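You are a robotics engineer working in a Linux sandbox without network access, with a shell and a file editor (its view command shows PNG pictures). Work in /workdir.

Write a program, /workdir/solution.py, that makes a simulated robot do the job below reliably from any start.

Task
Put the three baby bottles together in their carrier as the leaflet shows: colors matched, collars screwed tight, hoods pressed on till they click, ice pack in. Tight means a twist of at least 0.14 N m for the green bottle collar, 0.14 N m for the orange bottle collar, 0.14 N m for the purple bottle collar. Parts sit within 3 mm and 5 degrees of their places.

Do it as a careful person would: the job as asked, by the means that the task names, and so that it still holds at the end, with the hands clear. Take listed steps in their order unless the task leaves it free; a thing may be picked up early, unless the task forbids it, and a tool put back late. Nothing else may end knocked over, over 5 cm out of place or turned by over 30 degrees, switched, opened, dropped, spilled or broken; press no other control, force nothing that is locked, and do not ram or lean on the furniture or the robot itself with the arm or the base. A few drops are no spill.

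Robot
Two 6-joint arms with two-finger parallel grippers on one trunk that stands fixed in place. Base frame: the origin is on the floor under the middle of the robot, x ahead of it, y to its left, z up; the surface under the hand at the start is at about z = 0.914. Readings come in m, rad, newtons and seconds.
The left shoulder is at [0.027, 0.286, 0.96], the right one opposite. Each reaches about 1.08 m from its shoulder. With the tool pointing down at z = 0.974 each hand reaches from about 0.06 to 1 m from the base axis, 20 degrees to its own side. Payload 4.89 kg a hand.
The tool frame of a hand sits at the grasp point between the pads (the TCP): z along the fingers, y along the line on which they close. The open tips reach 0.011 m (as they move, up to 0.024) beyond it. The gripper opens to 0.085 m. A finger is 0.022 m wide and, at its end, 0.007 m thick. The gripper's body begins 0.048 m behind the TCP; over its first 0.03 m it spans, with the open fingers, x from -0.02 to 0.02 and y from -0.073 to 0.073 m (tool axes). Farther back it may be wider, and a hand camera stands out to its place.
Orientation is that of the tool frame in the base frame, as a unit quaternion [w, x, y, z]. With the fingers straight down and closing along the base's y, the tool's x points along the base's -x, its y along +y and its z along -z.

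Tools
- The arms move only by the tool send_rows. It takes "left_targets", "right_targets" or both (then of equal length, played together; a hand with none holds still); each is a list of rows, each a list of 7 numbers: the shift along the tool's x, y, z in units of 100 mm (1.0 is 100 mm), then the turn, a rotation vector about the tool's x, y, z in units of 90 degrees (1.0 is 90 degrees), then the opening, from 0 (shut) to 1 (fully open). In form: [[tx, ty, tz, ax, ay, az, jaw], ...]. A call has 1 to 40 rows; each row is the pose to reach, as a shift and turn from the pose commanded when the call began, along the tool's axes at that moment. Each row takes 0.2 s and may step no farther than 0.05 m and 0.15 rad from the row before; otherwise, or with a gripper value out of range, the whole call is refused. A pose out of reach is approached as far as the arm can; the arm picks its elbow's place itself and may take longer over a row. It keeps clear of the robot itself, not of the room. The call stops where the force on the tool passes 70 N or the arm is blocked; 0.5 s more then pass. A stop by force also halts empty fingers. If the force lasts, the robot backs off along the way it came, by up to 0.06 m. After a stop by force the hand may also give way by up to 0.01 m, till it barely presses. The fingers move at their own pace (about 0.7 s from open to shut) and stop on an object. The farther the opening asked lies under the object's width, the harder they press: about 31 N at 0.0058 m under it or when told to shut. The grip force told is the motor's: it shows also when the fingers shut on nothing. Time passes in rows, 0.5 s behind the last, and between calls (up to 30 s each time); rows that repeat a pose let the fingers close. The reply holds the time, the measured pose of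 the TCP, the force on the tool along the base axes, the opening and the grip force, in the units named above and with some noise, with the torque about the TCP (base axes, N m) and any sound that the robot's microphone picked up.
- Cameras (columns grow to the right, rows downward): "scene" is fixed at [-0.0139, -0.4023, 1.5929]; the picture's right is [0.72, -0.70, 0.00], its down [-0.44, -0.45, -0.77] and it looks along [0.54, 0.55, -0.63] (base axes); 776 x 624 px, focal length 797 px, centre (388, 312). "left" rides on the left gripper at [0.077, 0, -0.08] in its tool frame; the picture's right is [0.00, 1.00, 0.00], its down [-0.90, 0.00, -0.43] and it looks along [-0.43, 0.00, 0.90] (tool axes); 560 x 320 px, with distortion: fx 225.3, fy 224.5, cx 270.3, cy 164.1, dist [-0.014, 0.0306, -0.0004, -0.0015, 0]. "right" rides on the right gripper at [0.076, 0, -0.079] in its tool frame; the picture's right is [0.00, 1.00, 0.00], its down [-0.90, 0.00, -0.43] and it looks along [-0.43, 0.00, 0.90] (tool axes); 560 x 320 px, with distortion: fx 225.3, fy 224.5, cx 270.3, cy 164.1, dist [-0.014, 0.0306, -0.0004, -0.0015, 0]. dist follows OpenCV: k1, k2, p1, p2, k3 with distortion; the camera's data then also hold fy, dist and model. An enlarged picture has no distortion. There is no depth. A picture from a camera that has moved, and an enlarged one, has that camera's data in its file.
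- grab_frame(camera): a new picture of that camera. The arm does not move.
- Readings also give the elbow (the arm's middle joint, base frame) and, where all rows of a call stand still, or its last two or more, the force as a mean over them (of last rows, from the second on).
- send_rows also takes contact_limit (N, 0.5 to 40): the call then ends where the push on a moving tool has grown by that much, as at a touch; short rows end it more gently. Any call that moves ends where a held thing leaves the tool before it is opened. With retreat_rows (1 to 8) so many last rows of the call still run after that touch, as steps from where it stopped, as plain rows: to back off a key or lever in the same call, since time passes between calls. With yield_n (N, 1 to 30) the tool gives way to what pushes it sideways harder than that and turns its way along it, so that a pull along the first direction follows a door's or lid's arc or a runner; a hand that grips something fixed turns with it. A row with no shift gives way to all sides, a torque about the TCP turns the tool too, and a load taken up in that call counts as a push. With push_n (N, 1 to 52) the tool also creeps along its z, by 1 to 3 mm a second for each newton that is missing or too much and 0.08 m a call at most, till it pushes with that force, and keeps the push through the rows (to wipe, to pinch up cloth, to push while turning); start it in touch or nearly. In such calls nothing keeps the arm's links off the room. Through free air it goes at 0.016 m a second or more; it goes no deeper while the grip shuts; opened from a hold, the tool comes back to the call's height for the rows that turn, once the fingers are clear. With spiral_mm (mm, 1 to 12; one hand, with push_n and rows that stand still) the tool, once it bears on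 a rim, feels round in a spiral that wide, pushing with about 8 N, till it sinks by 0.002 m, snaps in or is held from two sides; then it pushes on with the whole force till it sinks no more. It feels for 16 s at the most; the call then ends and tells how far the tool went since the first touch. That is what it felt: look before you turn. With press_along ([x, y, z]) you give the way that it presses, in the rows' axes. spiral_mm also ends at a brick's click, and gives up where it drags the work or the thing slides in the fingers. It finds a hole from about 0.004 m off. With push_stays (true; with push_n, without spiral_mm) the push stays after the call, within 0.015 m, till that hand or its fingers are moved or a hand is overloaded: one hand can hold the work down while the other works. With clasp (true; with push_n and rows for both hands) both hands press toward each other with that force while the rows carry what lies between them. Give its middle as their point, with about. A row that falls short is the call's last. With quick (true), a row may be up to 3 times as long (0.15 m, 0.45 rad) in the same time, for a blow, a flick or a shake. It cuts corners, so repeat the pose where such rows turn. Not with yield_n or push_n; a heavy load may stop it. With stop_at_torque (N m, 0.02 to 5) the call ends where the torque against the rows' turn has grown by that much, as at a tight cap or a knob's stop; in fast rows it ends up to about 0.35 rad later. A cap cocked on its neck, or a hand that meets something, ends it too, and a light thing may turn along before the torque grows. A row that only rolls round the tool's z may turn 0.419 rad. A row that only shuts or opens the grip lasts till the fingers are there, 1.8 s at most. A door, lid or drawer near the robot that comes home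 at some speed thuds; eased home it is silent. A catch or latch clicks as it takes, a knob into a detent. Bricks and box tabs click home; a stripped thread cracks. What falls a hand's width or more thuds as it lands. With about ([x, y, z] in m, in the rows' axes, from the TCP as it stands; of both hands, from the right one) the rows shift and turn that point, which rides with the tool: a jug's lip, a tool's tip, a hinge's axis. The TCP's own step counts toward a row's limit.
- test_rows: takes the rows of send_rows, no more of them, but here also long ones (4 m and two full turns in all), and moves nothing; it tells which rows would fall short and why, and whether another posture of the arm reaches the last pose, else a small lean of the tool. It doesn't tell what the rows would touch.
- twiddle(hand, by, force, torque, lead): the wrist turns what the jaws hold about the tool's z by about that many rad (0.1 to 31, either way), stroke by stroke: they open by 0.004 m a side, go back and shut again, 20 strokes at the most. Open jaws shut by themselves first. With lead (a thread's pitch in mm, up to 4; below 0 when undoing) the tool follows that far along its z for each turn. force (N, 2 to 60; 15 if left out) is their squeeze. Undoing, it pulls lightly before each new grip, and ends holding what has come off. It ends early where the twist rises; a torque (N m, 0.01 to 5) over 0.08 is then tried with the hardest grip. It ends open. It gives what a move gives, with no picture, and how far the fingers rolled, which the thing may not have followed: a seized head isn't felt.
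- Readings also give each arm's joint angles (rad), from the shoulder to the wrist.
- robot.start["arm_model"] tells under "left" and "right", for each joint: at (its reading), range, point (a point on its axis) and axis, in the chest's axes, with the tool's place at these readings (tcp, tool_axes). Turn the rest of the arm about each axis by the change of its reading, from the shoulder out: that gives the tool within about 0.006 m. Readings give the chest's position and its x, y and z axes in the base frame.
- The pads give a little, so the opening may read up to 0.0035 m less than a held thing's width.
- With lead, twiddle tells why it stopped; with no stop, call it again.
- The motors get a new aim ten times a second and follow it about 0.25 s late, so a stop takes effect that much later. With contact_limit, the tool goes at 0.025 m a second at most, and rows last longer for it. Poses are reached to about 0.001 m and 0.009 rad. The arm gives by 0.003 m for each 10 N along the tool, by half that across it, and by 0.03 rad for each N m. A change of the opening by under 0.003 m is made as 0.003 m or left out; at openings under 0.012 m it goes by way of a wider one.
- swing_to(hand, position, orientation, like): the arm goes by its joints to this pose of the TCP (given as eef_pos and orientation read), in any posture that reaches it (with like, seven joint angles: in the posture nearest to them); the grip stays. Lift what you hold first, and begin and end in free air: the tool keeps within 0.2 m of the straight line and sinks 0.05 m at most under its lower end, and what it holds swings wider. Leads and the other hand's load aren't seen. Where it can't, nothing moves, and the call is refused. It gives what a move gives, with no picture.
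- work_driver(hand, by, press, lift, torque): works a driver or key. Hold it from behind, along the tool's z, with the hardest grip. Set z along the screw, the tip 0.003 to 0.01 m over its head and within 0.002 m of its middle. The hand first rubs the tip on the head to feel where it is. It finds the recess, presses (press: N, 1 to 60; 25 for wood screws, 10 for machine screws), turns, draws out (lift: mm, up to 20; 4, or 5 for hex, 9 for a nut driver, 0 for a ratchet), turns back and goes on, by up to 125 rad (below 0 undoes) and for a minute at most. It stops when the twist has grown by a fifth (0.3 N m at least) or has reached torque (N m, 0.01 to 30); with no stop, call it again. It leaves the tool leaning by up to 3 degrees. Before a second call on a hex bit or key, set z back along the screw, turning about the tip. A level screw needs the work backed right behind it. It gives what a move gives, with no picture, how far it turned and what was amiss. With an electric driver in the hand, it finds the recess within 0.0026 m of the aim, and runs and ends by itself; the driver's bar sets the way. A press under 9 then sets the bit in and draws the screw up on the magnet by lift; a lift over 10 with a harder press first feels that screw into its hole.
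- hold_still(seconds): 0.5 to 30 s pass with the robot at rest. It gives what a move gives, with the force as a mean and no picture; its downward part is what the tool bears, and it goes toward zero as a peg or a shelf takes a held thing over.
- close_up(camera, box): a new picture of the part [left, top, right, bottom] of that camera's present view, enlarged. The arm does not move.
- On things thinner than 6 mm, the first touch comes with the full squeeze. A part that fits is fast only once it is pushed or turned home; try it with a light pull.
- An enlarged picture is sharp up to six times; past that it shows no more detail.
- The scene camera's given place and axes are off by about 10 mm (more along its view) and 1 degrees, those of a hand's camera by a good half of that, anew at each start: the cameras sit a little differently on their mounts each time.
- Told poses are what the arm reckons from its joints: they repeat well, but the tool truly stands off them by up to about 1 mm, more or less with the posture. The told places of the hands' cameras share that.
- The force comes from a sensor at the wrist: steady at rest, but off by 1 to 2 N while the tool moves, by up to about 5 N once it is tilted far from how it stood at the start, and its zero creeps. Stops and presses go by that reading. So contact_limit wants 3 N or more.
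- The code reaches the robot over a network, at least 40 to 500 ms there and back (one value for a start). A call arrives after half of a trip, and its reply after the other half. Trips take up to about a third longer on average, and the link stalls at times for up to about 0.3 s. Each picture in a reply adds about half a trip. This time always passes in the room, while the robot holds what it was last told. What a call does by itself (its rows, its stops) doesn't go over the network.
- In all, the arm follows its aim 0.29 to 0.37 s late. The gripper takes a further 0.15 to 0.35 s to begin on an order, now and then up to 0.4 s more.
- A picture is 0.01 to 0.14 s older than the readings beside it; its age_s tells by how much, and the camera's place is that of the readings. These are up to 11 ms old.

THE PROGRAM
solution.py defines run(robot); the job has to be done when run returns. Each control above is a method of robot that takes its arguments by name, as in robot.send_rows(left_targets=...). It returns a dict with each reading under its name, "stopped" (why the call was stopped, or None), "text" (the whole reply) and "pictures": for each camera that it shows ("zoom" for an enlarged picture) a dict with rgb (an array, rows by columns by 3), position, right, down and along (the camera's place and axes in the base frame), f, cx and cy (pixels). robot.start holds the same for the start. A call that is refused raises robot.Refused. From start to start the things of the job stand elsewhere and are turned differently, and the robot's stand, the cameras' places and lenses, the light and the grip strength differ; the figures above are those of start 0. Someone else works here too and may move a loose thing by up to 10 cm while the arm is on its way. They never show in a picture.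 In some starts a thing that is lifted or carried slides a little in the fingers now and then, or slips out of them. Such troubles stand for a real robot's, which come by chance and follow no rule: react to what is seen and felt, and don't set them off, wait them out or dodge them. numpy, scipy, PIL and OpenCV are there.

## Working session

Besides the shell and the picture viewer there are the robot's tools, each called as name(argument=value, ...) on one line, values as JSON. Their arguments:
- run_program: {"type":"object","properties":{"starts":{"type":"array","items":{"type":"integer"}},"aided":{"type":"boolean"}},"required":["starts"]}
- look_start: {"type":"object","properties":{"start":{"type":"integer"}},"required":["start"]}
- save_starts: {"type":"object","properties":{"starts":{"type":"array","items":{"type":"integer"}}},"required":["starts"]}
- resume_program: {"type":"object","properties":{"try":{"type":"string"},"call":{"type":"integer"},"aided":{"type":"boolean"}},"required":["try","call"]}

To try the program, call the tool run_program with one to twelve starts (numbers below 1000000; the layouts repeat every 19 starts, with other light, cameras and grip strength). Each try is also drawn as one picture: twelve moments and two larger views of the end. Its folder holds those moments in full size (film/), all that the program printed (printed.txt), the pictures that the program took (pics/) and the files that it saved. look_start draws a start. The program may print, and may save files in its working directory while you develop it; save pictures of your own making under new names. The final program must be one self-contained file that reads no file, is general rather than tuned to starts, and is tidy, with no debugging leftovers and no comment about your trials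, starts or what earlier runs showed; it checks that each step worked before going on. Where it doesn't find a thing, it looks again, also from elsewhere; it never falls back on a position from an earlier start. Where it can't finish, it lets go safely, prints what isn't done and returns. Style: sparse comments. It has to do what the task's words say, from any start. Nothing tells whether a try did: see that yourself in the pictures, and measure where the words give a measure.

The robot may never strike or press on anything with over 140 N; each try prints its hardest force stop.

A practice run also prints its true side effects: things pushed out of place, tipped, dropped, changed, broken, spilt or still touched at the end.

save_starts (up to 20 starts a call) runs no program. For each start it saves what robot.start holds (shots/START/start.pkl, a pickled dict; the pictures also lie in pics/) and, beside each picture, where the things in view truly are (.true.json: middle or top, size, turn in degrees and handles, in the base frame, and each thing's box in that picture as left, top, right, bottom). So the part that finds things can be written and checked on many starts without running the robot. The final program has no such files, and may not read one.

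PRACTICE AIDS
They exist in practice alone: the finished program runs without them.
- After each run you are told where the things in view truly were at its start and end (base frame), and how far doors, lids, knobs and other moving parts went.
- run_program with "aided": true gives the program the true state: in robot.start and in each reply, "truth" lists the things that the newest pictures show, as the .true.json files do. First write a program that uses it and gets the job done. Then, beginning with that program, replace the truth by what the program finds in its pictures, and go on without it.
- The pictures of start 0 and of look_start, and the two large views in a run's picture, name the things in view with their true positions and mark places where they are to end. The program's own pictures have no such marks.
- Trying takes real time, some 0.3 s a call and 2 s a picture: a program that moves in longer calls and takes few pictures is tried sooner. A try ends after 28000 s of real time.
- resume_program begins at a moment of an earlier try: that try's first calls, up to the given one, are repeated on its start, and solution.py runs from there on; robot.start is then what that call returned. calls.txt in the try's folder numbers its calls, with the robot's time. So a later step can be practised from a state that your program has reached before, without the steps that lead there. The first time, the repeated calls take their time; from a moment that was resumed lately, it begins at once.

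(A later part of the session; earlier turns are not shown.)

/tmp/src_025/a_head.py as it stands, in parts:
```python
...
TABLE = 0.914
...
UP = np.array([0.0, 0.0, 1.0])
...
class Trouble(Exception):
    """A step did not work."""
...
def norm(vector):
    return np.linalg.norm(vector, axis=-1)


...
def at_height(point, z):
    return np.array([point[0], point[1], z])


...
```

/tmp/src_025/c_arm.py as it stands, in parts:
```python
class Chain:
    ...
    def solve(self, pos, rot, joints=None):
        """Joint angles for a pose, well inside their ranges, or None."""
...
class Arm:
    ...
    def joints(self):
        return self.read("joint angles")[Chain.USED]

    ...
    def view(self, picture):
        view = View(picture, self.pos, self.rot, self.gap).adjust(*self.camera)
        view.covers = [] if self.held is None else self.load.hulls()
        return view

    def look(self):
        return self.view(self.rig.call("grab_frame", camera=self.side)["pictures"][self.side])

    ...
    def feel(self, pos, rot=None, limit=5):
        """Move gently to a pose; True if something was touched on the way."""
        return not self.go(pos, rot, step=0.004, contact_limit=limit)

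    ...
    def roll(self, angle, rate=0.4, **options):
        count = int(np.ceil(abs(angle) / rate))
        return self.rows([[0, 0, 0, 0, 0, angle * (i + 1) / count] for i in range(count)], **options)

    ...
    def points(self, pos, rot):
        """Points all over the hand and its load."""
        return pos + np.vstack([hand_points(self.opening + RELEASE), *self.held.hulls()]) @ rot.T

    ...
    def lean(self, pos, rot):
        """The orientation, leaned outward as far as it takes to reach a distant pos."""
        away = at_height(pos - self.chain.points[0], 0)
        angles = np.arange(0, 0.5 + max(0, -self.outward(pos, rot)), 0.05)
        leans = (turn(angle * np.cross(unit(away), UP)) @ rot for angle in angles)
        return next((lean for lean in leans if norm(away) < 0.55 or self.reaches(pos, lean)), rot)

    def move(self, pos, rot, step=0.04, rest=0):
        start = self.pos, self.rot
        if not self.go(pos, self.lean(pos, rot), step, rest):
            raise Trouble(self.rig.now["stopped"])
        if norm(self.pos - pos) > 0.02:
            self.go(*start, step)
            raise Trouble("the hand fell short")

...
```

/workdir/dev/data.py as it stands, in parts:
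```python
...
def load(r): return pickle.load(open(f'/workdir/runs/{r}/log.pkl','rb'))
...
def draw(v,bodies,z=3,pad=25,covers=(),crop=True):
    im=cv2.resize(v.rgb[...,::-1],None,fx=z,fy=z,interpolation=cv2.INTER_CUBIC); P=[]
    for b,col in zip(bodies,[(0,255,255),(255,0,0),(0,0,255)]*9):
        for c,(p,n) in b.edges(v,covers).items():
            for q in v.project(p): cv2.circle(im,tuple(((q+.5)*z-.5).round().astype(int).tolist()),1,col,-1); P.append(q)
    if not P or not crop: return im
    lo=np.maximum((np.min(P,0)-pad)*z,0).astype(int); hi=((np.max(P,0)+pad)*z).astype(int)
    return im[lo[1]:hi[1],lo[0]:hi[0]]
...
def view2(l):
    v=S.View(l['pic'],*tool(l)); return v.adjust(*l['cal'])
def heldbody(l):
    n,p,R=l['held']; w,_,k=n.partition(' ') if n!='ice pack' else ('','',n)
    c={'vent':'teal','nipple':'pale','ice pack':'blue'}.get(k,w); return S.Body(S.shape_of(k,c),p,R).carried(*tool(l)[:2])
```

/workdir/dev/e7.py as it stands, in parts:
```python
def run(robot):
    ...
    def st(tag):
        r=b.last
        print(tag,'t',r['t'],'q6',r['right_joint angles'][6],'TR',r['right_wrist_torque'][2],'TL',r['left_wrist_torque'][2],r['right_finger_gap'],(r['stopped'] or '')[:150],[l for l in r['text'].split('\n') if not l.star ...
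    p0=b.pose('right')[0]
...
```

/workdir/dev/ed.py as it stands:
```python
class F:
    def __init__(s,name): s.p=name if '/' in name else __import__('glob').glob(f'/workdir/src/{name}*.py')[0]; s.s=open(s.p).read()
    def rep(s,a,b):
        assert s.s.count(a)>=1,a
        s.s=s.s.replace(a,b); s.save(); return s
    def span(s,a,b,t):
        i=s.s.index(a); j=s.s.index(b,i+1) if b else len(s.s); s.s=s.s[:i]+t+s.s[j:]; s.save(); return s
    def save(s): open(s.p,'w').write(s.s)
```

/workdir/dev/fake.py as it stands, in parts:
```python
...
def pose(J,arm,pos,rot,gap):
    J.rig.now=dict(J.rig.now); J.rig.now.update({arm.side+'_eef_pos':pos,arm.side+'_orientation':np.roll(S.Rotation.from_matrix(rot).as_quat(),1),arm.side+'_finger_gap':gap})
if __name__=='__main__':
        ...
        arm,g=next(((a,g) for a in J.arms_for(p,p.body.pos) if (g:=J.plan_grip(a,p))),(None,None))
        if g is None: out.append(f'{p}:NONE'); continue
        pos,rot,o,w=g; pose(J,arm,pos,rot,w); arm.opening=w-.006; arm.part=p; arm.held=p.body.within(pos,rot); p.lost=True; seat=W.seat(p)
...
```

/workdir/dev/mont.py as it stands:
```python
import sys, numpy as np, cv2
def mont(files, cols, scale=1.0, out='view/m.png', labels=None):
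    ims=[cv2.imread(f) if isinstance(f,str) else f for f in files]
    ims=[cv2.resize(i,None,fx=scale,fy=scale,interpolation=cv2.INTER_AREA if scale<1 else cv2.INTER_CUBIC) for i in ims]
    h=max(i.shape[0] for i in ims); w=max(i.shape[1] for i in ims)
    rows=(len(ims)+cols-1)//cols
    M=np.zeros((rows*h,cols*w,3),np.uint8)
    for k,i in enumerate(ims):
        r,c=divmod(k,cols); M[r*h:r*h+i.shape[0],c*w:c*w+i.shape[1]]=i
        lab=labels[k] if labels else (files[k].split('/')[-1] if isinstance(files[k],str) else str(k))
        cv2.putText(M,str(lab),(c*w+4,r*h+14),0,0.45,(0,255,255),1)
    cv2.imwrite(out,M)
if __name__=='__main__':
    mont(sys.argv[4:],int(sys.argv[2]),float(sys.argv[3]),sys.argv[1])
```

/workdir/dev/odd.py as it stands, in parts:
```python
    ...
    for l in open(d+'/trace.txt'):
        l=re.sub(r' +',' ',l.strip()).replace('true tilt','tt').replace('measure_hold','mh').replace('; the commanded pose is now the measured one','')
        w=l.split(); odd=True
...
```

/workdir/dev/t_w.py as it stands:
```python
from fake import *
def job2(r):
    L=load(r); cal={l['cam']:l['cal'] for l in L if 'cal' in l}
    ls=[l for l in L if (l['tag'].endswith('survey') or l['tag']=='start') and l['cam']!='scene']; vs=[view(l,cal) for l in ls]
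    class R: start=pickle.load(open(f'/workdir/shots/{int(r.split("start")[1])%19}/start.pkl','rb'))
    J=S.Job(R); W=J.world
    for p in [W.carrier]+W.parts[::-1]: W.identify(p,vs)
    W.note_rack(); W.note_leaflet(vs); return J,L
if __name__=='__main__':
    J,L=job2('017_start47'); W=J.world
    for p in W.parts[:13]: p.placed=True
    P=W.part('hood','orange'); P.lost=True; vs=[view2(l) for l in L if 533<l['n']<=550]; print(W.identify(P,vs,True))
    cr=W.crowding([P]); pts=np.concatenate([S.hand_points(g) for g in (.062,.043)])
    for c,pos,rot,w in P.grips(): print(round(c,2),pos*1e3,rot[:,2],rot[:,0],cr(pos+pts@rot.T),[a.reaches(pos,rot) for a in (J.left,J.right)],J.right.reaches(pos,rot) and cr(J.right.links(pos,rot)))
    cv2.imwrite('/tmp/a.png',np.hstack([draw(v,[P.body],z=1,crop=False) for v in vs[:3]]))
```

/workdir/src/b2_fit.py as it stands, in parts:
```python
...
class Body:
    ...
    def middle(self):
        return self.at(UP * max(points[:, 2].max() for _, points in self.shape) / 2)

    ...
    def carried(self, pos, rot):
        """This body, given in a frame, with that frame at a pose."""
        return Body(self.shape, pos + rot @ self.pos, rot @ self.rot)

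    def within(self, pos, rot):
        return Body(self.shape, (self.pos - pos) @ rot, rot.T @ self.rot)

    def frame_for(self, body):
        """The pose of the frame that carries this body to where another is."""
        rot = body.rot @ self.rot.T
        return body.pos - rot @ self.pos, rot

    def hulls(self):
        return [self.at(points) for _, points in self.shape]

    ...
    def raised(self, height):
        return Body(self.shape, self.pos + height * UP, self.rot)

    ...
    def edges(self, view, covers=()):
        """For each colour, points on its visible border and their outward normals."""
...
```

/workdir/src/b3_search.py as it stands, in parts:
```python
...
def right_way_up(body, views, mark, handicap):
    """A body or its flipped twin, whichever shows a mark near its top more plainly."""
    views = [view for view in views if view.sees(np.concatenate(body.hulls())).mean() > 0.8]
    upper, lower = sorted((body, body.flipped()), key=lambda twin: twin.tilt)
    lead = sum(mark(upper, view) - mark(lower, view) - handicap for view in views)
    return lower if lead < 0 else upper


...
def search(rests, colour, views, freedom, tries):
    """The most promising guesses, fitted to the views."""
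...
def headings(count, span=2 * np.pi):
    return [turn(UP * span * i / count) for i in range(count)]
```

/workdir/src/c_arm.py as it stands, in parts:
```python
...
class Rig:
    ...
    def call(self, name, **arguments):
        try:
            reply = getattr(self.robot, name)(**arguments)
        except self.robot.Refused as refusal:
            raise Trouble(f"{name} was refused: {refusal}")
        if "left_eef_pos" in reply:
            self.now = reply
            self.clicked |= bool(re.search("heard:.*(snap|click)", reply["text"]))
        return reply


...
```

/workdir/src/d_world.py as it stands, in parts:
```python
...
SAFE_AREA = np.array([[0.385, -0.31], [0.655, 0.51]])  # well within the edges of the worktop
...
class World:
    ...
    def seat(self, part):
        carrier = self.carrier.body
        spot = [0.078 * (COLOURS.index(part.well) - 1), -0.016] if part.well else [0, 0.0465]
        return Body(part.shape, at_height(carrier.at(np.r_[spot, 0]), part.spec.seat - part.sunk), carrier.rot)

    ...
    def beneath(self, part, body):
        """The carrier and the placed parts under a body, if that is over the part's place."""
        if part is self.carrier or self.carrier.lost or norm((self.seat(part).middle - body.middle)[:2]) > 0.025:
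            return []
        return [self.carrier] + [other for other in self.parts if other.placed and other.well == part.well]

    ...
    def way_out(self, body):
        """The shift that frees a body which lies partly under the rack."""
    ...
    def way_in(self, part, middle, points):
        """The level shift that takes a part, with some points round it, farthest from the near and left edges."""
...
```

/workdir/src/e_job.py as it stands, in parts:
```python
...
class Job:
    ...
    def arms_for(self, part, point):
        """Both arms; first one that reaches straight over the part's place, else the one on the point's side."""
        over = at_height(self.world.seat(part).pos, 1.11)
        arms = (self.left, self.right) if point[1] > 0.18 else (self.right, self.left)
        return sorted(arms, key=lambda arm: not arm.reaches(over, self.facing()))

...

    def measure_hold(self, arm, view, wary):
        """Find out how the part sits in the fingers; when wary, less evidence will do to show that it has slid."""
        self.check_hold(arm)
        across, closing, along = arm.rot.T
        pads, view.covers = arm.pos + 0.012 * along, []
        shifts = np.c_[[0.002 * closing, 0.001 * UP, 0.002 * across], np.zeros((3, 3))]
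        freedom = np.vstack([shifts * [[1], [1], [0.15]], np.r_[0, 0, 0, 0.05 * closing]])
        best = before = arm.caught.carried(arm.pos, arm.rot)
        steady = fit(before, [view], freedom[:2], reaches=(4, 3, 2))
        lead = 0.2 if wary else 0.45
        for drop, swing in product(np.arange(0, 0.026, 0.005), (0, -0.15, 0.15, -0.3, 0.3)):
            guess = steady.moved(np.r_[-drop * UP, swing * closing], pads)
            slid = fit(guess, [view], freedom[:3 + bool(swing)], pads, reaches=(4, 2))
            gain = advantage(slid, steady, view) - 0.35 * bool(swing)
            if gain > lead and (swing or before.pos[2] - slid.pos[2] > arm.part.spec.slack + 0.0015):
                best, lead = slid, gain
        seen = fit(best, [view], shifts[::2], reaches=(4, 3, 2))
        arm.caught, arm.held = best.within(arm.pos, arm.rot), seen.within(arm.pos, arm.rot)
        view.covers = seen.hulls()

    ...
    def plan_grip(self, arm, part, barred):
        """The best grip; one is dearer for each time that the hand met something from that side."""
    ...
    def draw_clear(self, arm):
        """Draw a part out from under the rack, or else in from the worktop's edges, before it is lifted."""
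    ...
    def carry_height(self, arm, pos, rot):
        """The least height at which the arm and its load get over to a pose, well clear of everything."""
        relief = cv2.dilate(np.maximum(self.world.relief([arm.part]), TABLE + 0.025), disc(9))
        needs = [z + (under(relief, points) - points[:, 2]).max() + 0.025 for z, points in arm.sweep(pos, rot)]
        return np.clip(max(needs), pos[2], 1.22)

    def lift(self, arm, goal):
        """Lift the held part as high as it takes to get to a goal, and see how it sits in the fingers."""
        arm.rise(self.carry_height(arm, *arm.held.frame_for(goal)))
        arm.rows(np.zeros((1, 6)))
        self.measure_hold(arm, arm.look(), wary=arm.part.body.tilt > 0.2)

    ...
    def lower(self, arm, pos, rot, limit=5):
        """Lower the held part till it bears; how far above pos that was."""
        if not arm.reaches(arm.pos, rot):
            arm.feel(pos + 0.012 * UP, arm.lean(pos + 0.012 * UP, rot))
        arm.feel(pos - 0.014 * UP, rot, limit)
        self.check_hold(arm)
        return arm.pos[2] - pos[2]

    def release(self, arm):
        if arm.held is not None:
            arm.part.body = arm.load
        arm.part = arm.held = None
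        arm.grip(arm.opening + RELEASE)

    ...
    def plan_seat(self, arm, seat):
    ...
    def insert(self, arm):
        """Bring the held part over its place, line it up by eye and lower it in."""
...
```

```bash
cd /workdir; python dev/odd.py 026_start10[24568] 32 | grep -v "^  tq"
```

```text
== 026_start102
  76.0 #41 take purple bottle left gap 0.0516 22.8 yaw 0.00 lean 1
  1049.8 #606 take purple hood right gap 0.0424 18.3 yaw -0.00 lean 1
  1117.2 #644 ! send_rows rows<go<move stopped in row 8 (left hand): the held thing left the tool ['heard: thud']
  1119.3 #645 ! hold_still let_go<install<<module> None ['heard: thud']
  1142.1 #661 identify ice pack False False False
  1162.6 #676 identify ice pack False False False
  1185.1 #689 identify ice pack False False False
  1206.6 #704 identify ice pack False False False
  1227.7 #719 identify ice pack False False False
  1248.6 #734 identify ice pack False False False
  1271.6 #750 identify ice pack False False False
  1292.0 #765 identify ice pack False False False
  1314.8 #778 identify ice pack False False False
  1336.2 #793 identify ice pack False False False
  1357.4 #808 identify ice pack False False False
  1378.3 #823 identify ice pack False False False
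== 026_start104
  90.7 #50 mh [ 0.2 0. 21.1] pitch -0.0 0.11 err [ 5.3 0.7 12.6] tt 0 <purple bottle
  96.4 #53 mh [ 0.1 0.5 21.1] pitch -0.0 0.04 err [ 5. -1.4 11.8] tt 1 <purple bottle
  98.3 #55 mh [ 0.3 0.3 21.1] pitch -0.0 0.05 err [ 4.9 -1.7 11.5] tt 1 <purple bottle
  104.9 #59 lower short 27.0 yaw 0.00 F [ 0.6 0.4 -1. ] <purple bottle
  106.5 #60 lower short 23.1 yaw 0.00 F [ 1.1 0. -0.3] <purple bottle
  123.4 #61 ! send_rows rows<insert<install stopped in row 3 (left hand): it sank and bears again, or is held from two sides ['the left tool went since the first touch: [0.
  124.6 #62 lower short 12.7 yaw 0.00 F [0.7 0.1 0.2] <purple bottle
  128.2 #66 mh [ 0.1 0.1 21.1] pitch -0.0 0.03 err [ 1.6 -0.6 -4.3] tt 32 <purple bottle
  134.2 #70 lower short 18.7 yaw 0.00 F [ 1.1 -0.5 0.9] <purple bottle
  135.5 #71 lower short 18.3 yaw 0.00 F [0.9 0.1 0.3] <purple bottle
  145.1 #72 ! send_rows rows<insert<install stopped in row 3 (left hand): it sank and bears again, or is held from two sides ['the left tool went since the first touch: [0.
  146.3 #73 lower short 9.4 yaw -0.01 F [ 0.1 -0.2 0.4] <purple bottle
  151.1 #77 TROUBLE in confirm the purple bottle did not stay in its place
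  175.9 #90 identify purple bottle True [496. 110.2 976.1] tilt 90 score 0.36 err [-8. 2.2 1.1] tt 73
  194.9 #98 follow purple bottle shift 0.0 0.36 err [-8. 2.2 1.1] tt 73
  203.1 #102 follow purple bottle shift 0.0 0.36 err [-8. 2.2 1.1] tt 73
  205.6 #103 take purple bottle right gap 0.0504 18.5 yaw 2.75 lean 40
  208.6 #107 mh [-12.4 -0.2 17.5] pitch 50.0 0.03 err [-7.2 3.2 1.2] tt 72 <purple bottle
  220.4 #113 mh [-13.1 0.1 17.5] pitch 50.0 0.01 err [-0.5 -1.5 -8. ] tt 18 <purple bottle
  225.0 #115 lower short -3.9 yaw -1.17 F [2.2 1. 1.6] <purple bottle
  228.8 #117 set_down [ 400.2 264.5 1057.1] lean 50
  259.4 #136 identify purple bottle True [399.8 289.7 969.2] tilt 0 score 0.51 err [-0.2 0.7 0.3] tt 0
== 026_start105
  645.8 #353 follow orange collar shift None 0.85 err [-83.5 10.1 0.2] tt 0
  670.7 #368 identify orange collar True [468.3 -22.8 924.2] tilt 0 score 0.82 err [ 1.3 -0.8 0.2] tt 0
  820.3 #436 ! send_rows rows<go<move stopped in row 5 (right hand): the held thing left the tool []
  847.6 #453 identify purple collar True [480.6 -79.8 924.2] tilt 0 score 0.84 err [ 0.6 -0.8 0.2] tt 0
  1309.6 #678 lower short 15.1 yaw 0.00 F [ 0. -0.3 -0.4] <purple hood
  1311.1 #679 lower short 14.7 yaw 0.00 F [-1.1 -1.1 0.4] <purple hood
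  1328.7 #680 ! send_rows rows<insert<install None ['the right tool went since the first touch: [0.0003, 0.0005, -0.0018]']
  1330.1 #681 lower short 12.5 yaw -0.01 F [-0.4 -1.2 0.2] <purple hood
  1343.5 #691 lower short 13.3 yaw 0.00 F [ 0.3 -1.4 1.2] <purple hood
  1345.1 #692 lower short 13.0 yaw 0.00 F [-0.3 -1.1 0.1] <purple hood
  1362.8 #693 ! send_rows rows<insert<install None ['the right tool went since the first touch: [0.0011, -0.0003, -0.0018]']
  1364.1 #694 lower short 10.9 yaw -0.00 F [-1.2 -1.2 -0.1] <purple hood
  1379.8 #705 lower short -14.1 yaw 0.01 F [-1.1 -0.1 0.1] <purple hood
  1394.8 #715 lower short -13.5 yaw -0.00 F [-1.4 -0.4 0.2] <purple hood
  1411.6 #726 lower short -10.9 yaw 0.29 F [-1.3 -0.7 -1. ] <purple hood
  1415.5 #728 set_down [ 431.2 -28.1 1024.7] lean 0
  1439.1 #743 identify purple hood True [428.7 -28.7 937.2] tilt 0 score 0.89
== 026_start106
  157.6 #105 ! send_rows rows<go<move stopped in row 5 (left hand): the held thing left the tool []
  181.5 #122 identify green bottle True [608.1 291.9 969.2] tilt 0 score 0.63 err [ 2.1 -1.1 0.3] tt 0
== 026_start108
  740.1 #446 TROUBLE in roll send_rows was refused: the rows must be a list of 1 to 40 entries
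  740.1 #446 TROUBLE in run_down send_rows was refused: the rows must be a list of 1 to 40 entries
  758.2 #458 identify purple collar True [ 523.4 102. 1032. ] tilt 173 score 0.83 err [0.4 0. 2. ] tt 0
  778.3 #467 take purple collar right gap 0.0464 18.3 yaw 0.40 lean 46
  781.1 #471 mh [-2.6 2.1 3.5] pitch 135.0 0.46 err [-2.5 1. 1.2] tt 4 <purple collar
  790.6 #477 mh [-20.9 1. 21.3] pitch 135.0 0.27 err [ -0.4 -1.3 -23.3] tt 91 <purple collar
  794.5 #479 lower short -14.2 yaw -1.84 F [ 2.2 -0.2 -2.2] <purple collar
  798.0 #481 set_down [ 398.9 150.6 1022.2] lean 45
  821.1 #496 identify purple collar True [400.7 152.5 936.5] tilt 90 score 0.78 err [-0.3 0.5 -2.5] tt 90
  845.2 #507 take purple collar right gap 0.0445 20.0 yaw 1.09 lean 45
  851.6 #513 mh [-10.2 -0.1 14.3] pitch 45.0 0.81 err [1. 3.2 1.2] tt 90 <purple collar
  856.5 #515 ! send_rows rows<go<move stopped in row 6 (right hand): the held thing left the tool []
  856.5 #515 TROUBLE in set_down stopped in row 6 (right hand): the held thing left the tool
  859.6 #519 mh [-4.8 -1.8 14.3] pitch 45.0 0.29 err [-11.4 -1.2 5.1] tt 78 <purple collar
  864.2 #522 TROUBLE in mh the purple collar is not in the hand
  864.2 #522 TROUBLE in set_down the purple collar is not in the hand
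  889.3 #538 identify purple collar True [405.5 183.1 936.5] tilt 90 score 0.75 err [-0.5 0.1 -2.5] tt 90
  917.9 #551 take purple collar left gap 0.0445 20.2 yaw 1.29 lean 45
  923.5 #557 mh [-11.1 0. 14.3] pitch 45.0 0.46 err [0.9 3.7 1. ] tt 91 <purple collar
  928.8 #560 mh [-4.7 -1.2 14.3] pitch 45.0 0.16 err [ 0.6 0.3 -1.3] tt 66 <purple collar
  931.9 #562 lower short 11.8 yaw 2.87 F [-0.2 1.6 1. ] <purple collar
  935.4 #564 set_down [ 393.8 152.5 1020.5] lean 45
  963.2 #580 identify purple collar True [399.4 147.4 936.5] tilt 90 score 0.79 err [ 0.4 0.4 -2.5] tt 90
  989.1 #594 take purple collar right gap 0.0445 19.9 yaw 2.62 lean 5
  998.4 #600 mh [-5. -0.8 7.1] pitch 95.0 0.48 err [-2.7 2.6 -2.2] tt 90 <purple collar
  1006.9 #606 mh [-5.3 0.1 7.1] pitch 95.0 0.49 err [ 3.9 0.7 -3. ] tt 91 <purple collar
  1014.2 #610 set_down [ 395.1 149.6 1011.9] lean 5
  1031.8 #622 identify purple collar True [391.5 155. 936.5] tilt 90 score 0.49 err [-4.5 -0. -0.5] tt 114
  1035.2 #624 ! send_rows rows<go<move None ['right hand out of reach, approached as far as the arm can: row 6 (row 6: the arm would meet the other arm; short by 0.005 m an
  1036.4 #625 ! send_rows rows<go<feel None ['right hand out of reach, approached as far as the arm can: row 2 (row 2: the arm would meet the other arm; short by 0.005 m an
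  1036.4 #625 follow purple collar shift 0.0 0.49 err [-4.5 -0. -0.5] tt 114
  1037.3 #626 ! send_rows rows<go<settle None ['right hand out of reach, approached as far as the arm can: row 1 (row 1: the arm would meet the other arm; short by 0.025 m 
```

View /workdir/runs/026_start108/film.png

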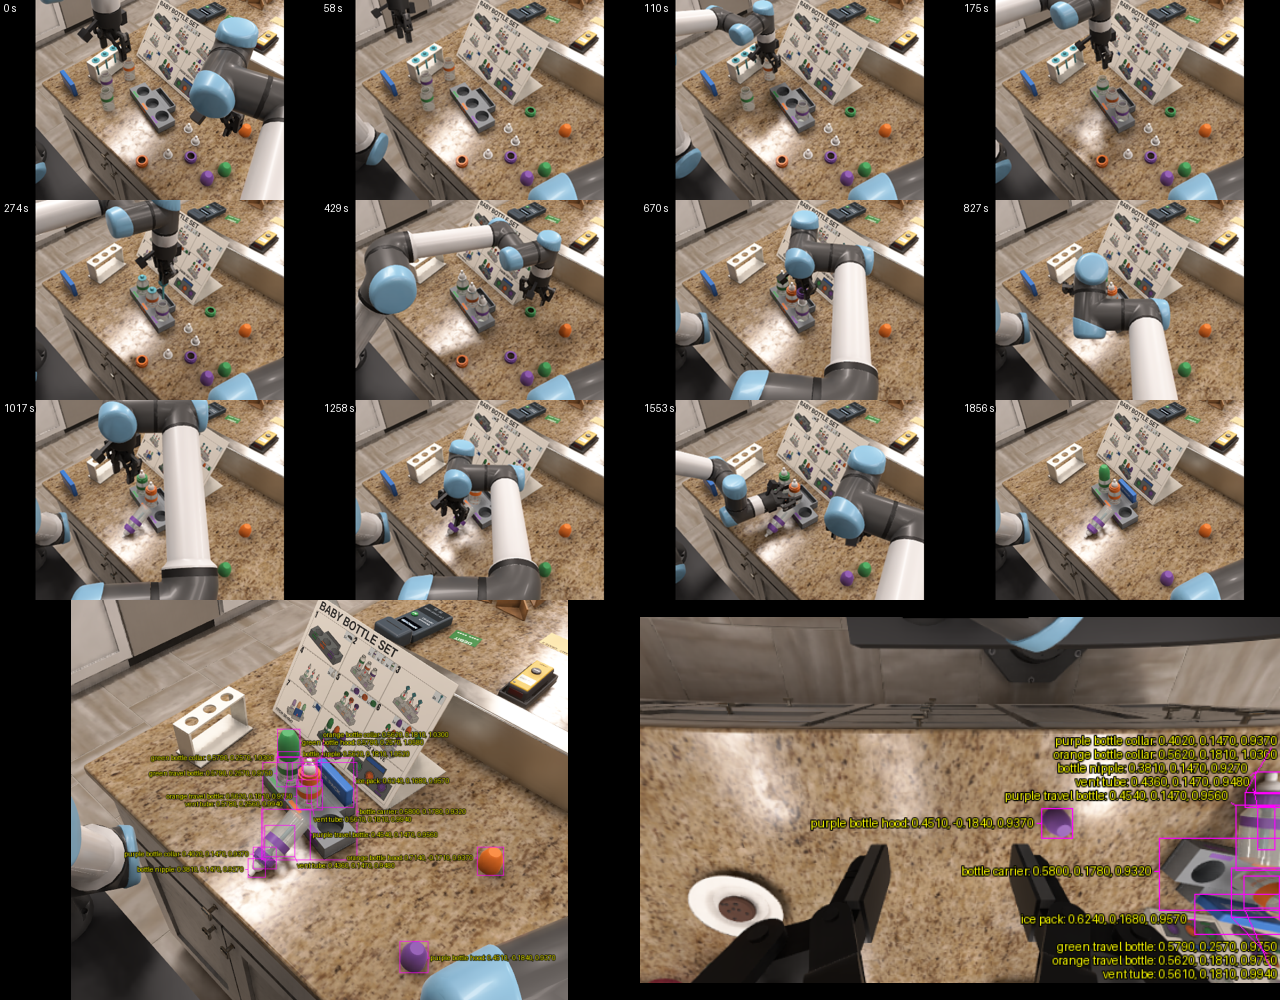

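```bash
cd /workdir && sed -n '/take purple hood/,/set_down/p' runs/026_start105/trace.txt | sed 's/; the commanded pose is now the measured one//; s/measure_hold/mh/' | awk '{$1=$1};1' | cut -c1-140 | head -34; cat > dev/t_sc.py <<'E'
import re,glob,numpy as np,collections
D=collections.defaultdict(list)
for f in sorted(glob.glob('/workdir/runs/02[3-9]*/trace.txt')):
    for l in open(f):
        w=l.split()
        if len(w)>3 and w[2]=='take': k=w[4] if w[3]!='ice' else 'ice'; lean=int(w[-1]); n=0
        if len(w)>3 and w[2]=='measure_hold' and 'err' in l:
            e=np.array(re.search(r'err \[([^\]]*)\]',l).group(1).split(),float); s=float(w[w.index('pitch')+2]); tt=int(w[-1]); n+=1
            if lean<3 and np.abs(e).max()<40: D[k].append((s,np.abs(e).max(),f.split('/')[-2],w[1],n,tt))
for k,v in D.items():
    g=np.array([s for s,e,*_ in v if e<4]); print(k,len(g),np.percentile(g,[0,1,5,50]).round(2),'BAD',[(s,e,r,c,n,tt) for s,e,r,c,n,tt in v if e>=4.5][:12])
E
python dev/t_sc.py
```

```text
1288.8 #666 take purple hood right gap 0.0416 16.7 yaw 0.01 lean 0
1299.8 #672 mh [0. 0. 2.1] pitch 0.0 0.00
1303.0 #674 mh [ 0. -0. 2.1] pitch -0.0 0.00
1305.0 #676 mh [ 0.1 -0.3 2.1] pitch -0.0 0.00
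1309.6 #678 lower short 15.1 yaw 0.00 F [ 0. -0.3 -0.4]
1311.1 #679 lower short 14.7 yaw 0.00 F [-1.1 -1.1 0.4]
1328.7 #680 ! send_rows rows<insert<install None ['the right tool went since the first touch: [0.0003, 0.0005, -0.0018]']
1330.1 #681 lower short 12.5 yaw -0.01 F [-0.4 -1.2 0.2]
1334.0 #685 mh [ 0. -0. 2.1] pitch -0.0 0.00
1336.0 #687 mh [ 0.7 -1.7 2.1] pitch 0.0 0.02
1343.5 #691 lower short 13.3 yaw 0.00 F [ 0.3 -1.4 1.2]
1345.1 #692 lower short 13.0 yaw 0.00 F [-0.3 -1.1 0.1]
1362.8 #693 ! send_rows rows<insert<install None ['the right tool went since the first touch: [0.0011, -0.0003, -0.0018]']
1364.1 #694 lower short 10.9 yaw -0.00 F [-1.2 -1.2 -0.1]
1368.0 #698 mh [ 1.2 -2.3 28.1] pitch 0.0 0.32
1371.2 #701 mh [ 1.5 -2.2 28.1] pitch 0.0 0.34
1379.8 #705 lower short -14.1 yaw 0.01 F [-1.1 -0.1 0.1]
1384.1 #709 mh [ 1.2 -2.2 28.1] pitch 0.0 0.36
1386.2 #711 mh [ 1.2 -2.3 28.1] pitch 0.0 0.33
1394.8 #715 lower short -13.5 yaw -0.00 F [-1.4 -0.4 0.2]
1401.5 #721 mh [ 1. -2.3 28.1] pitch 0.0 0.34
1406.4 #724 mh [ 0.7 -1.9 28.1] pitch 0.0 0.40
1411.6 #726 lower short -10.9 yaw 0.29 F [-1.3 -0.7 -1. ]
1415.5 #728 set_down [ 431.2 -28.1 1024.7] lean 0
1462.2 #753 take purple hood right gap 0.0416 15.5 yaw -0.00 lean 0
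1470.5 #759 mh [-0.6 -0.6 2.8] pitch -0.0 0.67
1473.2 #761 mh [-0.5 -0.4 2.8] pitch 0.0 0.71
1475.2 #763 mh [-0.4 -0.1 2.8] pitch 0.0 0.67
1483.6 #767 lower short -0.3 yaw -0.01 F [-1.1 -0.1 -0.3]
1488.4 #771 confirm purple hood
1497.0 #775 ! send_rows rows<press None ['heard: snap']
1498.2 #776 press purple hood
1511.8 #782 follow ice pack shift 0.4 0.89 err [-0.8 0.7 0.5] true tilt 0
1518.3 #785 follow ice pack shift 0.4 0.86 err [-0.9 0.3 0.5] true tilt 0
bottle 418 [0.37 0.4  0.43 0.49] BAD [(0.47, np.float64(5.1), '023_start47', '#202', 2, 1), (0.17, np.float64(8.2), '023_start66', '#100', 1, 0), (0.39, np.float64(8.5), '023_start66', '#106', 2, 0), (0.37, np.float64(8.5), '023_start66', '#108', 3, 0), (0.34, np.float64(7.3), '026_start101', '#148', 2, 1), (0.35, np.float64(7.5), '026_start101', '#150', 3, 0), (0.11, np.float64(12.6), '026_start104', '#50', 1, 0), (0.04, np.float64(11.8), '026_start104', '#53', 2, 1), (0.05, np.float64(11.5), '026_start104', '#55', 3, 1)]
vent 423 [0.34 0.37 0.48 0.68] BAD []
nipple 422 [0.09 0.17 0.24 0.58] BAD []
collar 421 [0.52 0.6  0.72 0.84] BAD [(0.45, np.float64(5.5), '023_start5', '#488', 1, 1), (0.4, np.float64(4.5), '023_start5', '#491', 2, 0), (0.41, np.float64(4.8), '023_start5', '#493', 3, 0)]
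hood 278 [0.25 0.28 0.32 0.52] BAD []
ice 132 [0.63 0.64 0.68 0.78] BAD [(0.7, np.float64(7.5), '024_start47', '#853', 1, 4), (0.66, np.float64(7.5), '024_start47', '#857', 2, 4), (0.72, np.float64(7.6), '024_start47', '#859', 3, 4)]
```

```bash
cd /workdir/dev && tail -12 data.py; cat > /tmp/v.py <<'E'
import sys; sys.path.insert(0,'/workdir/dev')
from data import *
ims=[]
for r,ns in (('026_start104',(50,53)),('026_start105',(669,672,674,685))):
    L=load(r); ls=[l for l in L if l['held'] and l['n']>=ns[0]][:len(ns)]
    for l in ls:
        print(r,l['n'],l['tag']); ims.append(draw(view2(l),[heldbody(l)],z=2,crop=False)[150:640,200:900])
mont(ims,3,.75,out='/tmp/a.png')
E
python /tmp/v.py
```

```text
    for b,col in zip(bodies,[(0,255,255),(255,0,0),(0,0,255)]*9):
        for c,(p,n) in b.edges(v,covers).items():
            for q in v.project(p): cv2.circle(im,tuple(((q+.5)*z-.5).round().astype(int).tolist()),1,col,-1); P.append(q)
    if not P or not crop: return im
    lo=np.maximum((np.min(P,0)-pad)*z,0).astype(int); hi=((np.max(P,0)+pad)*z).astype(int)
    return im[lo[1]:hi[1],lo[0]:hi[0]]
import cv2
def view2(l):
    v=S.View(l['pic'],*tool(l)); return v.adjust(*l['cal'])
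def heldbody(l):
    n,p,R=l['held']; w,_,k=n.partition(' ') if n!='ice pack' else ('','',n)
    c={'vent':'teal','nipple':'pale','ice pack':'blue'}.get(k,w); return S.Body(S.shape_of(k,c),p,R).carried(*tool(l)[:2])Traceback (most recent call last):
  File "/tmp/v.py", line 5, in <module>
    L=load(r); ls=[l for l in L if l['held'] and l['n']>=ns[0]][:len(ns)]
                                   ~^^^^^^^^
KeyError: 'held'
```

```bash
cd /workdir/dev && sed -i "s/l\['held'\] and/l.get('held') and/; s/(669,672,674,685)/(669,672,674,685)/" /tmp/v.py && python /tmp/v.py
```

```text
026_start104 50 lift<insert<install
026_start104 53 insert<install
026_start105 672 lift<insert<install
026_start105 674 insert<install
026_start105 676 insert<install
026_start105 685 insert<install
```

View /tmp/a.png

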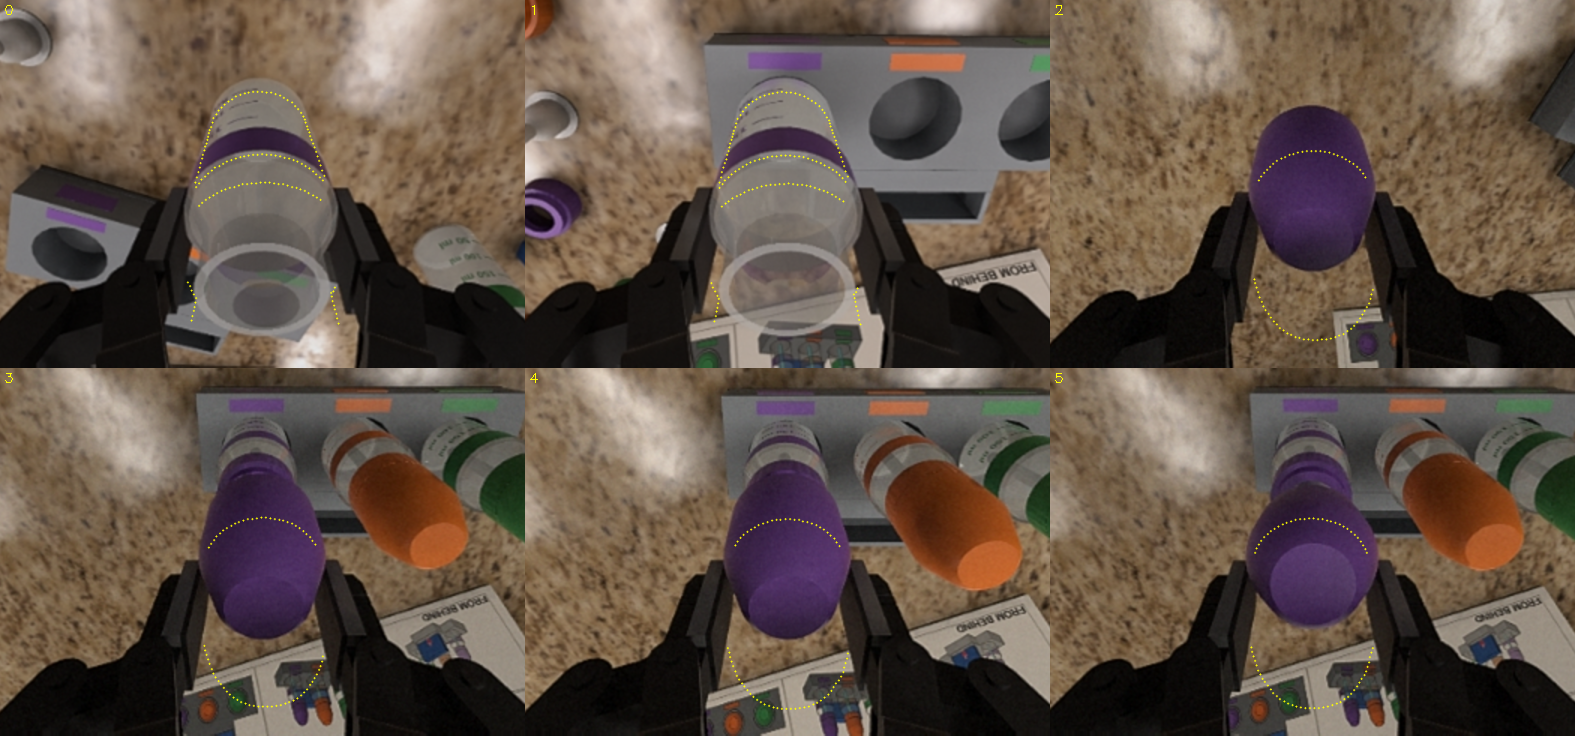

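```bash
cd /workdir && python - <<'E'
import sys; sys.path.insert(0,'dev')
from ed import F
F('c_').rep('count = int(np.ceil(abs(angle) / rate))','count = 1 + int(abs(angle) / rate)')
F('d_').span('    def way_in','    def note_leaflet','''    def way_in(self, part, middle, points):
        """The level shift that takes a part, with some points round it, farthest from the near and left edges."""
        crowding = self.crowding([part])
        enough = 0.16 if part.kind == "ice pack" else 0.06  # the pack would tumble far

        def worth(shift):
            depth = np.array([middle[0] + shift[0] - SAFE_AREA[0, 0], SAFE_AREA[1, 1] - middle[1] - shift[1]])
            lack = norm(np.maximum(enough - depth, 0))
            return -lack - 0.3 * norm(shift) - 0.02 * min(crowding(points + shift), 1)

        paths = (np.outer(np.arange(0.02, 0.25, 0.01), heading[0]) for heading in headings(24, -2 * np.pi)[:7])
        free = [shift for path in paths for shift in takewhile(lambda shift: crowding(points + shift) < 1, path)]
        return max([np.zeros(3)] + free, key=worth)

''').rep('''                if part.handled and part.kind == "ice pack" and not self.beneath(part, body):
                    body = right_way_up(body, views, lettering, 0)
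                if part.handled and part.kind == "collar" and np.sin(body.tilt) < 0.2:
''','''                fallen = part.handled and not self.beneath(part, body)
                if fallen and part.kind == "ice pack":
                    body = right_way_up(body, views, lettering, 0)
                if fallen and part.kind == "collar" and np.sin(body.tilt) < 0.2:
''')
F('e_').span('    def draw_clear','    def carry_height','''    def draw_clear(self, arm):
        """Draw a part out from under the rack and in from the worktop's edges before it is lifted."""
        part, floor = arm.part, arm.pos[2]
        if part.body.lowest > TABLE + 0.003:
            return
        shift = self.world.way_out(arm.load)
        if norm(shift) > 0.005:
            arm.feel(at_height(arm.pos, floor + 0.006))
            arm.feel(arm.pos + shift)
        for _ in range(2):
            start = at_height(arm.pos, floor + 0.012)
            shift = self.world.way_in(part, arm.load.middle, arm.points(start, arm.rot))
            if not shift.any() or arm.feel(start) or arm.feel(start + shift):
                return

''')
E
grep -n "headings" src/*.py | head -3; cat > dev/t_c.py <<'E'
from t_w import *
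def pose(J,arm,pos,rot,gap):
    J.rig.now=dict(J.rig.now); q=arm.chain.solve(pos,arm.lean(pos,rot))
    J.rig.now.update({arm.side+'_eef_pos':pos,arm.side+'_orientation':np.roll(S.Rotation.from_matrix(rot).as_quat(),1),arm.side+'_finger_gap':gap,arm.side+'_joint angles':np.insert(q,2,0)})
mm=lambda v:str((v[:2]*1e3).round().astype(int)).replace('  ',' ')
for r in sys.argv[1:]:
    J,L=job2(r); W=J.world; out=[]; tt=0
    for p in W.parts:
        arm,g=next(((a,g) for a in J.arms_for(p,p.body.pos) if (g:=J.plan_grip(a,p,[]))),(None,None))
        if g is None: out.append(f'{p}:NONE'); continue
        pos,rot,o,w=g; pose(J,arm,pos,rot,w); arm.opening=w-.006; arm.part=p; arm.held=p.body.within(pos,rot); p.lost=True; seat=W.seat(p); txt=''
        for i in range(2*(p.kind!='vent')):
            t0=time.time(); s=W.way_in(p,arm.load.middle,arm.points(pos+.012*S.UP,rot)); tt=max(tt,time.time()-t0)
            if s.any(): pos=pos+s; pose(J,arm,pos,rot,w); txt+='>'+mm(arm.load.middle)
        if p.kind=='ice pack':
            way=J.plan_seat(arm,seat); goal=way.carried(seat.pos,seat.rot).raised(p.spec.entry-p.spec.seat+.025); txt+=f' h{J.carry_height(arm,*arm.held.frame_for(goal)):.3f}'
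        p.placed=True
        if txt: out.append(f"{p.kind[0]}{mm(p.body.middle)}{txt}")
        arm.held=None
    print(r[4:],round(tt,2),*out,sep=' ')
E
cd dev && python t_c.py $(ls ../runs | grep ^026)
```

```text
src/b3_search.py:94:def headings(count, span=2 * np.pi):
src/d_world.py:54:            return resting(self.shape, headings(18))
src/d_world.py:57:            return resting(self.shape, [heading @ way for way in ways for heading in headings(10, np.pi)])
start101 0.31 c[375 -47]>[444 -7] h[ 367 -130]>[ 447 -130] i[362 394]>[492 394] h1.187
start102 0.3 b[417 283]>[446 291] n[412  2]>[450 12] c[338 -52]>[450 13] h[ 369 -124]>[ 446 -103] i[377 528]>[437 528] h1.187
start103 0.31 b[389 393]>[447 409] n[346 57]>[426 57] h[ 393 -209]>[ 443 -209] i[411 518] h1.187
start104 0.31 b[372 252]>[442 252] n[340 101]>[439 200] c[375 -19]>[445 -19] h[ 350 -134]>[ 447 -108] i[518 531] h1.187
start105 0.31 b[374 388]>[444 388] c[382 -12]>[442 -12] h[ 367 -160]>[ 447 -160] i[465 538]>[485 538] h1.187
start106 0.33 b[401 421]>[431 421] n[397  6]>[445 19] c[435 -93]>[454 -87] h[361 -59]>[451 -59] i[406 560] h1.187
start107 0.35 b[430 313]>[447 323] n[406 -6]>[446 -6] c[340 -55]>[446 -26] i[405 546]>[435 546] h1.187
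start108 0.32 b[417 311]>[446 318] n[428 -22]>[447 -17] c[339 25]>[439 25] i[363 516]>[423 516] h1.187
start109 0.33 n[419  8]>[448 15] n[343 75]>[443 75] c[355 -7]>[445 -7] i[377 402]>[527 402] h1.139
start74 0.29 b[427 358]>[446 363] h[375 -71]>[445 -71] i[368 497]>[418 497] h1.187
start82 0.32 c[376 -46]>[453 -25] h[ 368 -129]>[ 448 -129] i[362 393]>[492 393] h1.187
start93 0.29 b[426 358]>[446 363] h[375 -70]>[445 -70] i[367 496]>[417 496] h1.187
```

```bash
cd /workdir && sed -i 's/headings(24, -2 \* np.pi)\[:7\]/headings(24)[:7]/' src/d_world.py && cd dev && python t_c.py $(ls ../runs | grep ^026) 025_start{5,96,97,98,99}
```

```text
start101 0.33 c[375 -47]>[395 -47] h[ 367 -130]>[ 447 -130] i[362 394]>[497 358] h1.187
start102 0.34 b[417 283]>[446 275] n[412  2]>[450 -8] c[338 -52]>[408 -52] h[ 369 -124]>[ 446 -144] i[377 528]>[482 347]>[502 347] h1.187
start103 0.34 b[389 393]>[447 378] n[346 57]>[445 -42] h[ 393 -209]>[ 443 -209] i[411 518]>[455 354]>[542 331] h1.139
start104 0.34 b[372 252]>[442 252] n[340 101]>[446 -5] c[375 -19]>[445 -19] h[ 350 -134]>[ 447 -160] i[518 531]>[623 349] h1.139
start105 0.33 b[374 388]>[444 388] c[382 -12]>[442 -12] h[ 367 -160]>[ 447 -160] i[465 538]>[511 364]>[550 354] h1.187
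start106 0.33 b[401 421]>[444 396] n[397  6]>[445 -7] c[435 -93]>[454 -98] h[361 -59]>[451 -59] i[406 560]>[406 390]>[536 390] h1.139
start107 0.33 b[430 313]>[444 299] n[406 -6]>[446 -6] c[340 -55]>[446 -83] i[405 546]>[452 373]>[502 373] h1.187
start108 0.34 b[417 311]>[446 303] n[428 -22]>[447 -27] c[339 25]>[445 -4] i[363 516]>[468 334] h1.187
start109 0.34 n[419  8]>[448  0] n[343 75]>[443 75] c[355 -7]>[445 -7] i[377 402]>[527 402]>[557 350] h1.139
start74 0.34 b[427 358]>[446 353] n[434 -11]>[453 -16] h[375 -71]>[445 -71] i[368 497]>[439 427] h1.187
start82 0.34 c[376 -46]>[396 -46] h[ 368 -129]>[ 448 -129] i[362 393]>[498 357] h1.187
start93 0.35 b[426 358]>[446 353] n[434 -10]>[453 -15] h[375 -70]>[445 -70] i[367 496]>[438 426]>[452 411] h1.187
start5 0.34 b[392 394]>[442 394] c[358 -7]>[448 -7] h[364 -95]>[444 -95] i[401 565]>[456 362]>[546 362] h1.139
start96 0.36 b[372 392]>[449 371] c[365 -48]>[415 -48] h[ 392 -213]>[ 450 -228] i[469 500]>[504 439]>[552 426] h1.139
start97 0.34 b[412 353]>[442 353] n[337 124]>[436 25] h[359 -64]>[449 -64] i[416 557]>[416 387]>[551 351] h1.139
start98 0.35 c[ 410 -116]>[ 448 -126] h[328 -78]>[448 -78] i[477 522]>[510 396] h1.187
start99 0.35 b[393 305]>[413 305] c[348 -15]>[448 -15] h[ 347 -100]>[ 447 -100] i[374 549]>[423 366]>[543 366] h1.139
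```

```bash
cd /workdir && cat > dev/t_sc.py <<'E'
import re,glob,numpy as np,collections
D=collections.defaultdict(list)
for f in sorted(glob.glob('/workdir/runs/02[1-9]*/trace.txt')):
    for l in open(f):
        w=l.split()
        if len(w)>3 and w[2]=='take': k=w[4] if w[3]!='ice' else 'ice'; lean=int(w[-1]); n=0
        if len(w)>3 and w[2]=='measure_hold':
            e=np.array(re.search(r'err \[([^\]]*)\]',l).group(1).split(),float) if 'err' in l else np.zeros(3); s=float(w[w.index('pitch')+2]); n+=1
            if lean<3 and n==1: D[k].append((s,float(np.abs(e).max()),f.split('/')[-2]))
for k,v in D.items(): print(k,len(v),sorted(v)[:7])
E
python dev/t_sc.py
```

```text
bottle 204 [(0.11, 12.6, '026_start104'), (0.17, 8.2, '023_start66'), (0.41, 2.1, '023_start89'), (0.43, 1.2, '022_start83'), (0.43, 1.5, '026_start108'), (0.43, 1.8, '026_start109'), (0.43, 1.9, '024_start89')]
vent 198 [(0.34, 0.2, '024_start90'), (0.35, 0.8, '025_start98'), (0.36, 0.9, '023_start82'), (0.36, 0.9, '024_start95'), (0.37, 1.8, '023_start87'), (0.38, 1.7, '025_start47'), (0.39, 1.2, '024_start12')]
nipple 197 [(0.09, 0.5, '025_start97'), (0.13, 0.4, '023_start71'), (0.16, 0.3, '022_start86'), (0.17, 1.0, '021_start71'), (0.18, 1.8, '024_start90'), (0.2, 0.5, '021_start72'), (0.21, 0.9, '023_start66')]
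collar 197 [(0.45, 5.5, '023_start5'), (0.52, 2.1, '023_start66'), (0.54, 1.3, '022_start83'), (0.57, 2.1, '021_start79'), (0.63, 1.0, '026_start108'), (0.69, 0.7, '022_start85'), (0.69, 0.9, '025_start12')]
hood 196 [(0.0, 0.0, '026_start105'), (0.31, 0.7, '025_start12'), (0.34, 0.0, '021_start81'), (0.34, 0.8, '024_start12'), (0.34, 1.1, '023_start71'), (0.36, 0.5, '022_start82'), (0.36, 1.4, '023_start12')]
ice 64 [(0.6, 0.7, '021_start75'), (0.63, 1.1, '024_start94'), (0.64, 1.0, '026_start104'), (0.66, 1.9, '023_start87'), (0.68, 1.5, '025_start12'), (0.69, 1.7, '024_start91'), (0.7, 0.8, '026_start107')]
```

```bash
cd /workdir && python - <<'E'
import sys; sys.path.insert(0,'dev')
from ed import F
F('e_').rep('''        view.covers = seen.hulls()
''','''        view.covers = seen.hulls()
        return seen.score
''').rep('''        self.measure_hold(arm, arm.look(), wary=arm.part.body.tilt > 0.2)''','''        return self.measure_hold(arm, arm.look(), wary=arm.part.body.tilt > 0.2)''').rep('''    def insert(self, arm):''','''    def insert(self, arm, choosy):''').rep('''        self.lift(arm, way.carried(seat.pos, seat.rot).raised(entry + 0.025))
''','''        if self.lift(arm, way.carried(seat.pos, seat.rot).raised(entry + 0.025)) < 0.16 and choosy:
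            raise Trouble(f"the {part} has shifted in the fingers")
''').rep('''        part.lost, part.placed = part.lost or part.placed, False
        self.rig.clicked = False
        for _ in range(7):
''','''        if part.sunk:  # a collar on its thread would bring the bottle along
            return
        part.lost, part.placed = part.lost or part.placed, False
        self.rig.clicked = False
        for attempt in range(8):
''').rep('self.insert(arm)','self.insert(arm, choosy=attempt < 2 and part.body.tilt < 0.2)').rep('''            bears = gripped and arm.roll(5, rate=0.15, push_n=9, stop_at_torque=0.07)["stopped"]
            turned += abs(arm.joints[5] - before)
''','''            bears = gripped and arm.roll(5, rate=0.15, push_n=9, stop_at_torque=0.07)["stopped"]
            turned += abs(arm.joints[5] - before)
            collar.sunk = 0.005 * (turned > 3)
''').rep('''            raise Trouble("it is not on its bottle")
        collar.sunk = 0.005
''','''            raise Trouble("it is not on its bottle")
''').rep('''        arm.move(pos + 0.025 * UP, rot, step=0.02)
        self.lower(arm, pos, rot)
        self.release(arm)''','''        arm.move(pos + 0.035 * UP, rot, step=0.02)
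        self.lower(arm, pos, rot)
        self.release(arm)''')
E
sed -n '/def run_down/,/def over_bottle/p' src/e_job.py; ./build.sh dev/wrap.py; awk 'length>120{print FILENAME": "FNR}' src/*.py; grep -h "roll stroke" runs/026_start10[0-4]/trace.txt | awk '{print $5,$8,$12,$13}' | tr '\n' ';' | cut -c1-900
```

```text
    def run_down(self, collar):
        """Spin a collar down its thread till it bears."""
        arm = self.use(self.arms_for(collar, collar.body.pos)[0])
        grip = at_height(self.over_bottle(arm, collar), 1.046)
        arm.move(grip, self.facing(), step=0.02)
        turned = 0.0
        for _ in range(7):
            arm.roll(arm.sign * arm.joints[5] - 2.5)
            arm.settle(grip, down(yaw_of(arm.rot)))
            arm.grip(collar.spec.width - SQUEEZE)
            gripped, before = abs(arm.gap - collar.spec.width) < 0.003, arm.joints[5]
            bears = gripped and arm.roll(5, rate=0.15, push_n=9, stop_at_torque=0.07)["stopped"]
            turned += abs(arm.joints[5] - before)
            collar.sunk = 0.005 * (turned > 3)
            arm.grip(0.058)
            arm.go(grip)
            if turned > (9 if bears else 17) or not gripped:
                break
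        arm.roll(arm.sign * arm.joints[5])
        arm.rise(1.11)
        if not gripped:
            raise Trouble("it is not on its bottle")

    def over_bottle(self, arm, part):
1.0429 -2.50  ;1.0433 -2.49  ;1.0447 0.01 19 (left;1.043 2.50  ;1.0433 2.50  ;1.0446 0.04 19 (right;1.0433 2.50  ;1.0438 2.50  ;1.0437 0.01 19 (right;1.0438 -2.49  ;1.043 -2.51  ;1.0446 0.09 18 (left;1.0435 2.49  ;1.0433 2.50  ;1.044 0.04 19 (right;1.0416 2.50  ;1.0443 2.48  ;1.0445 0.10 19 (right;1.0444 -2.50  ;1.0428 -2.50  ;1.0448 0.03 18 (left;1.0424 2.49  ;1.0438 2.50  ;1.0447 -0.03 19 (right;1.0429 2.49  ;1.0432 2.50  ;1.0446 0.02 18 (right;1.0429 -2.50  ;1.0429 -2.49  ;1.0444 0.01 19 (left;1.0412 -2.50  ;1.0433 -2.49  ;1.0439 0.52 16 (left;1.0446 2.51  ;1.0435 2.49  ;1.0449 -0.01 19 (right;
```

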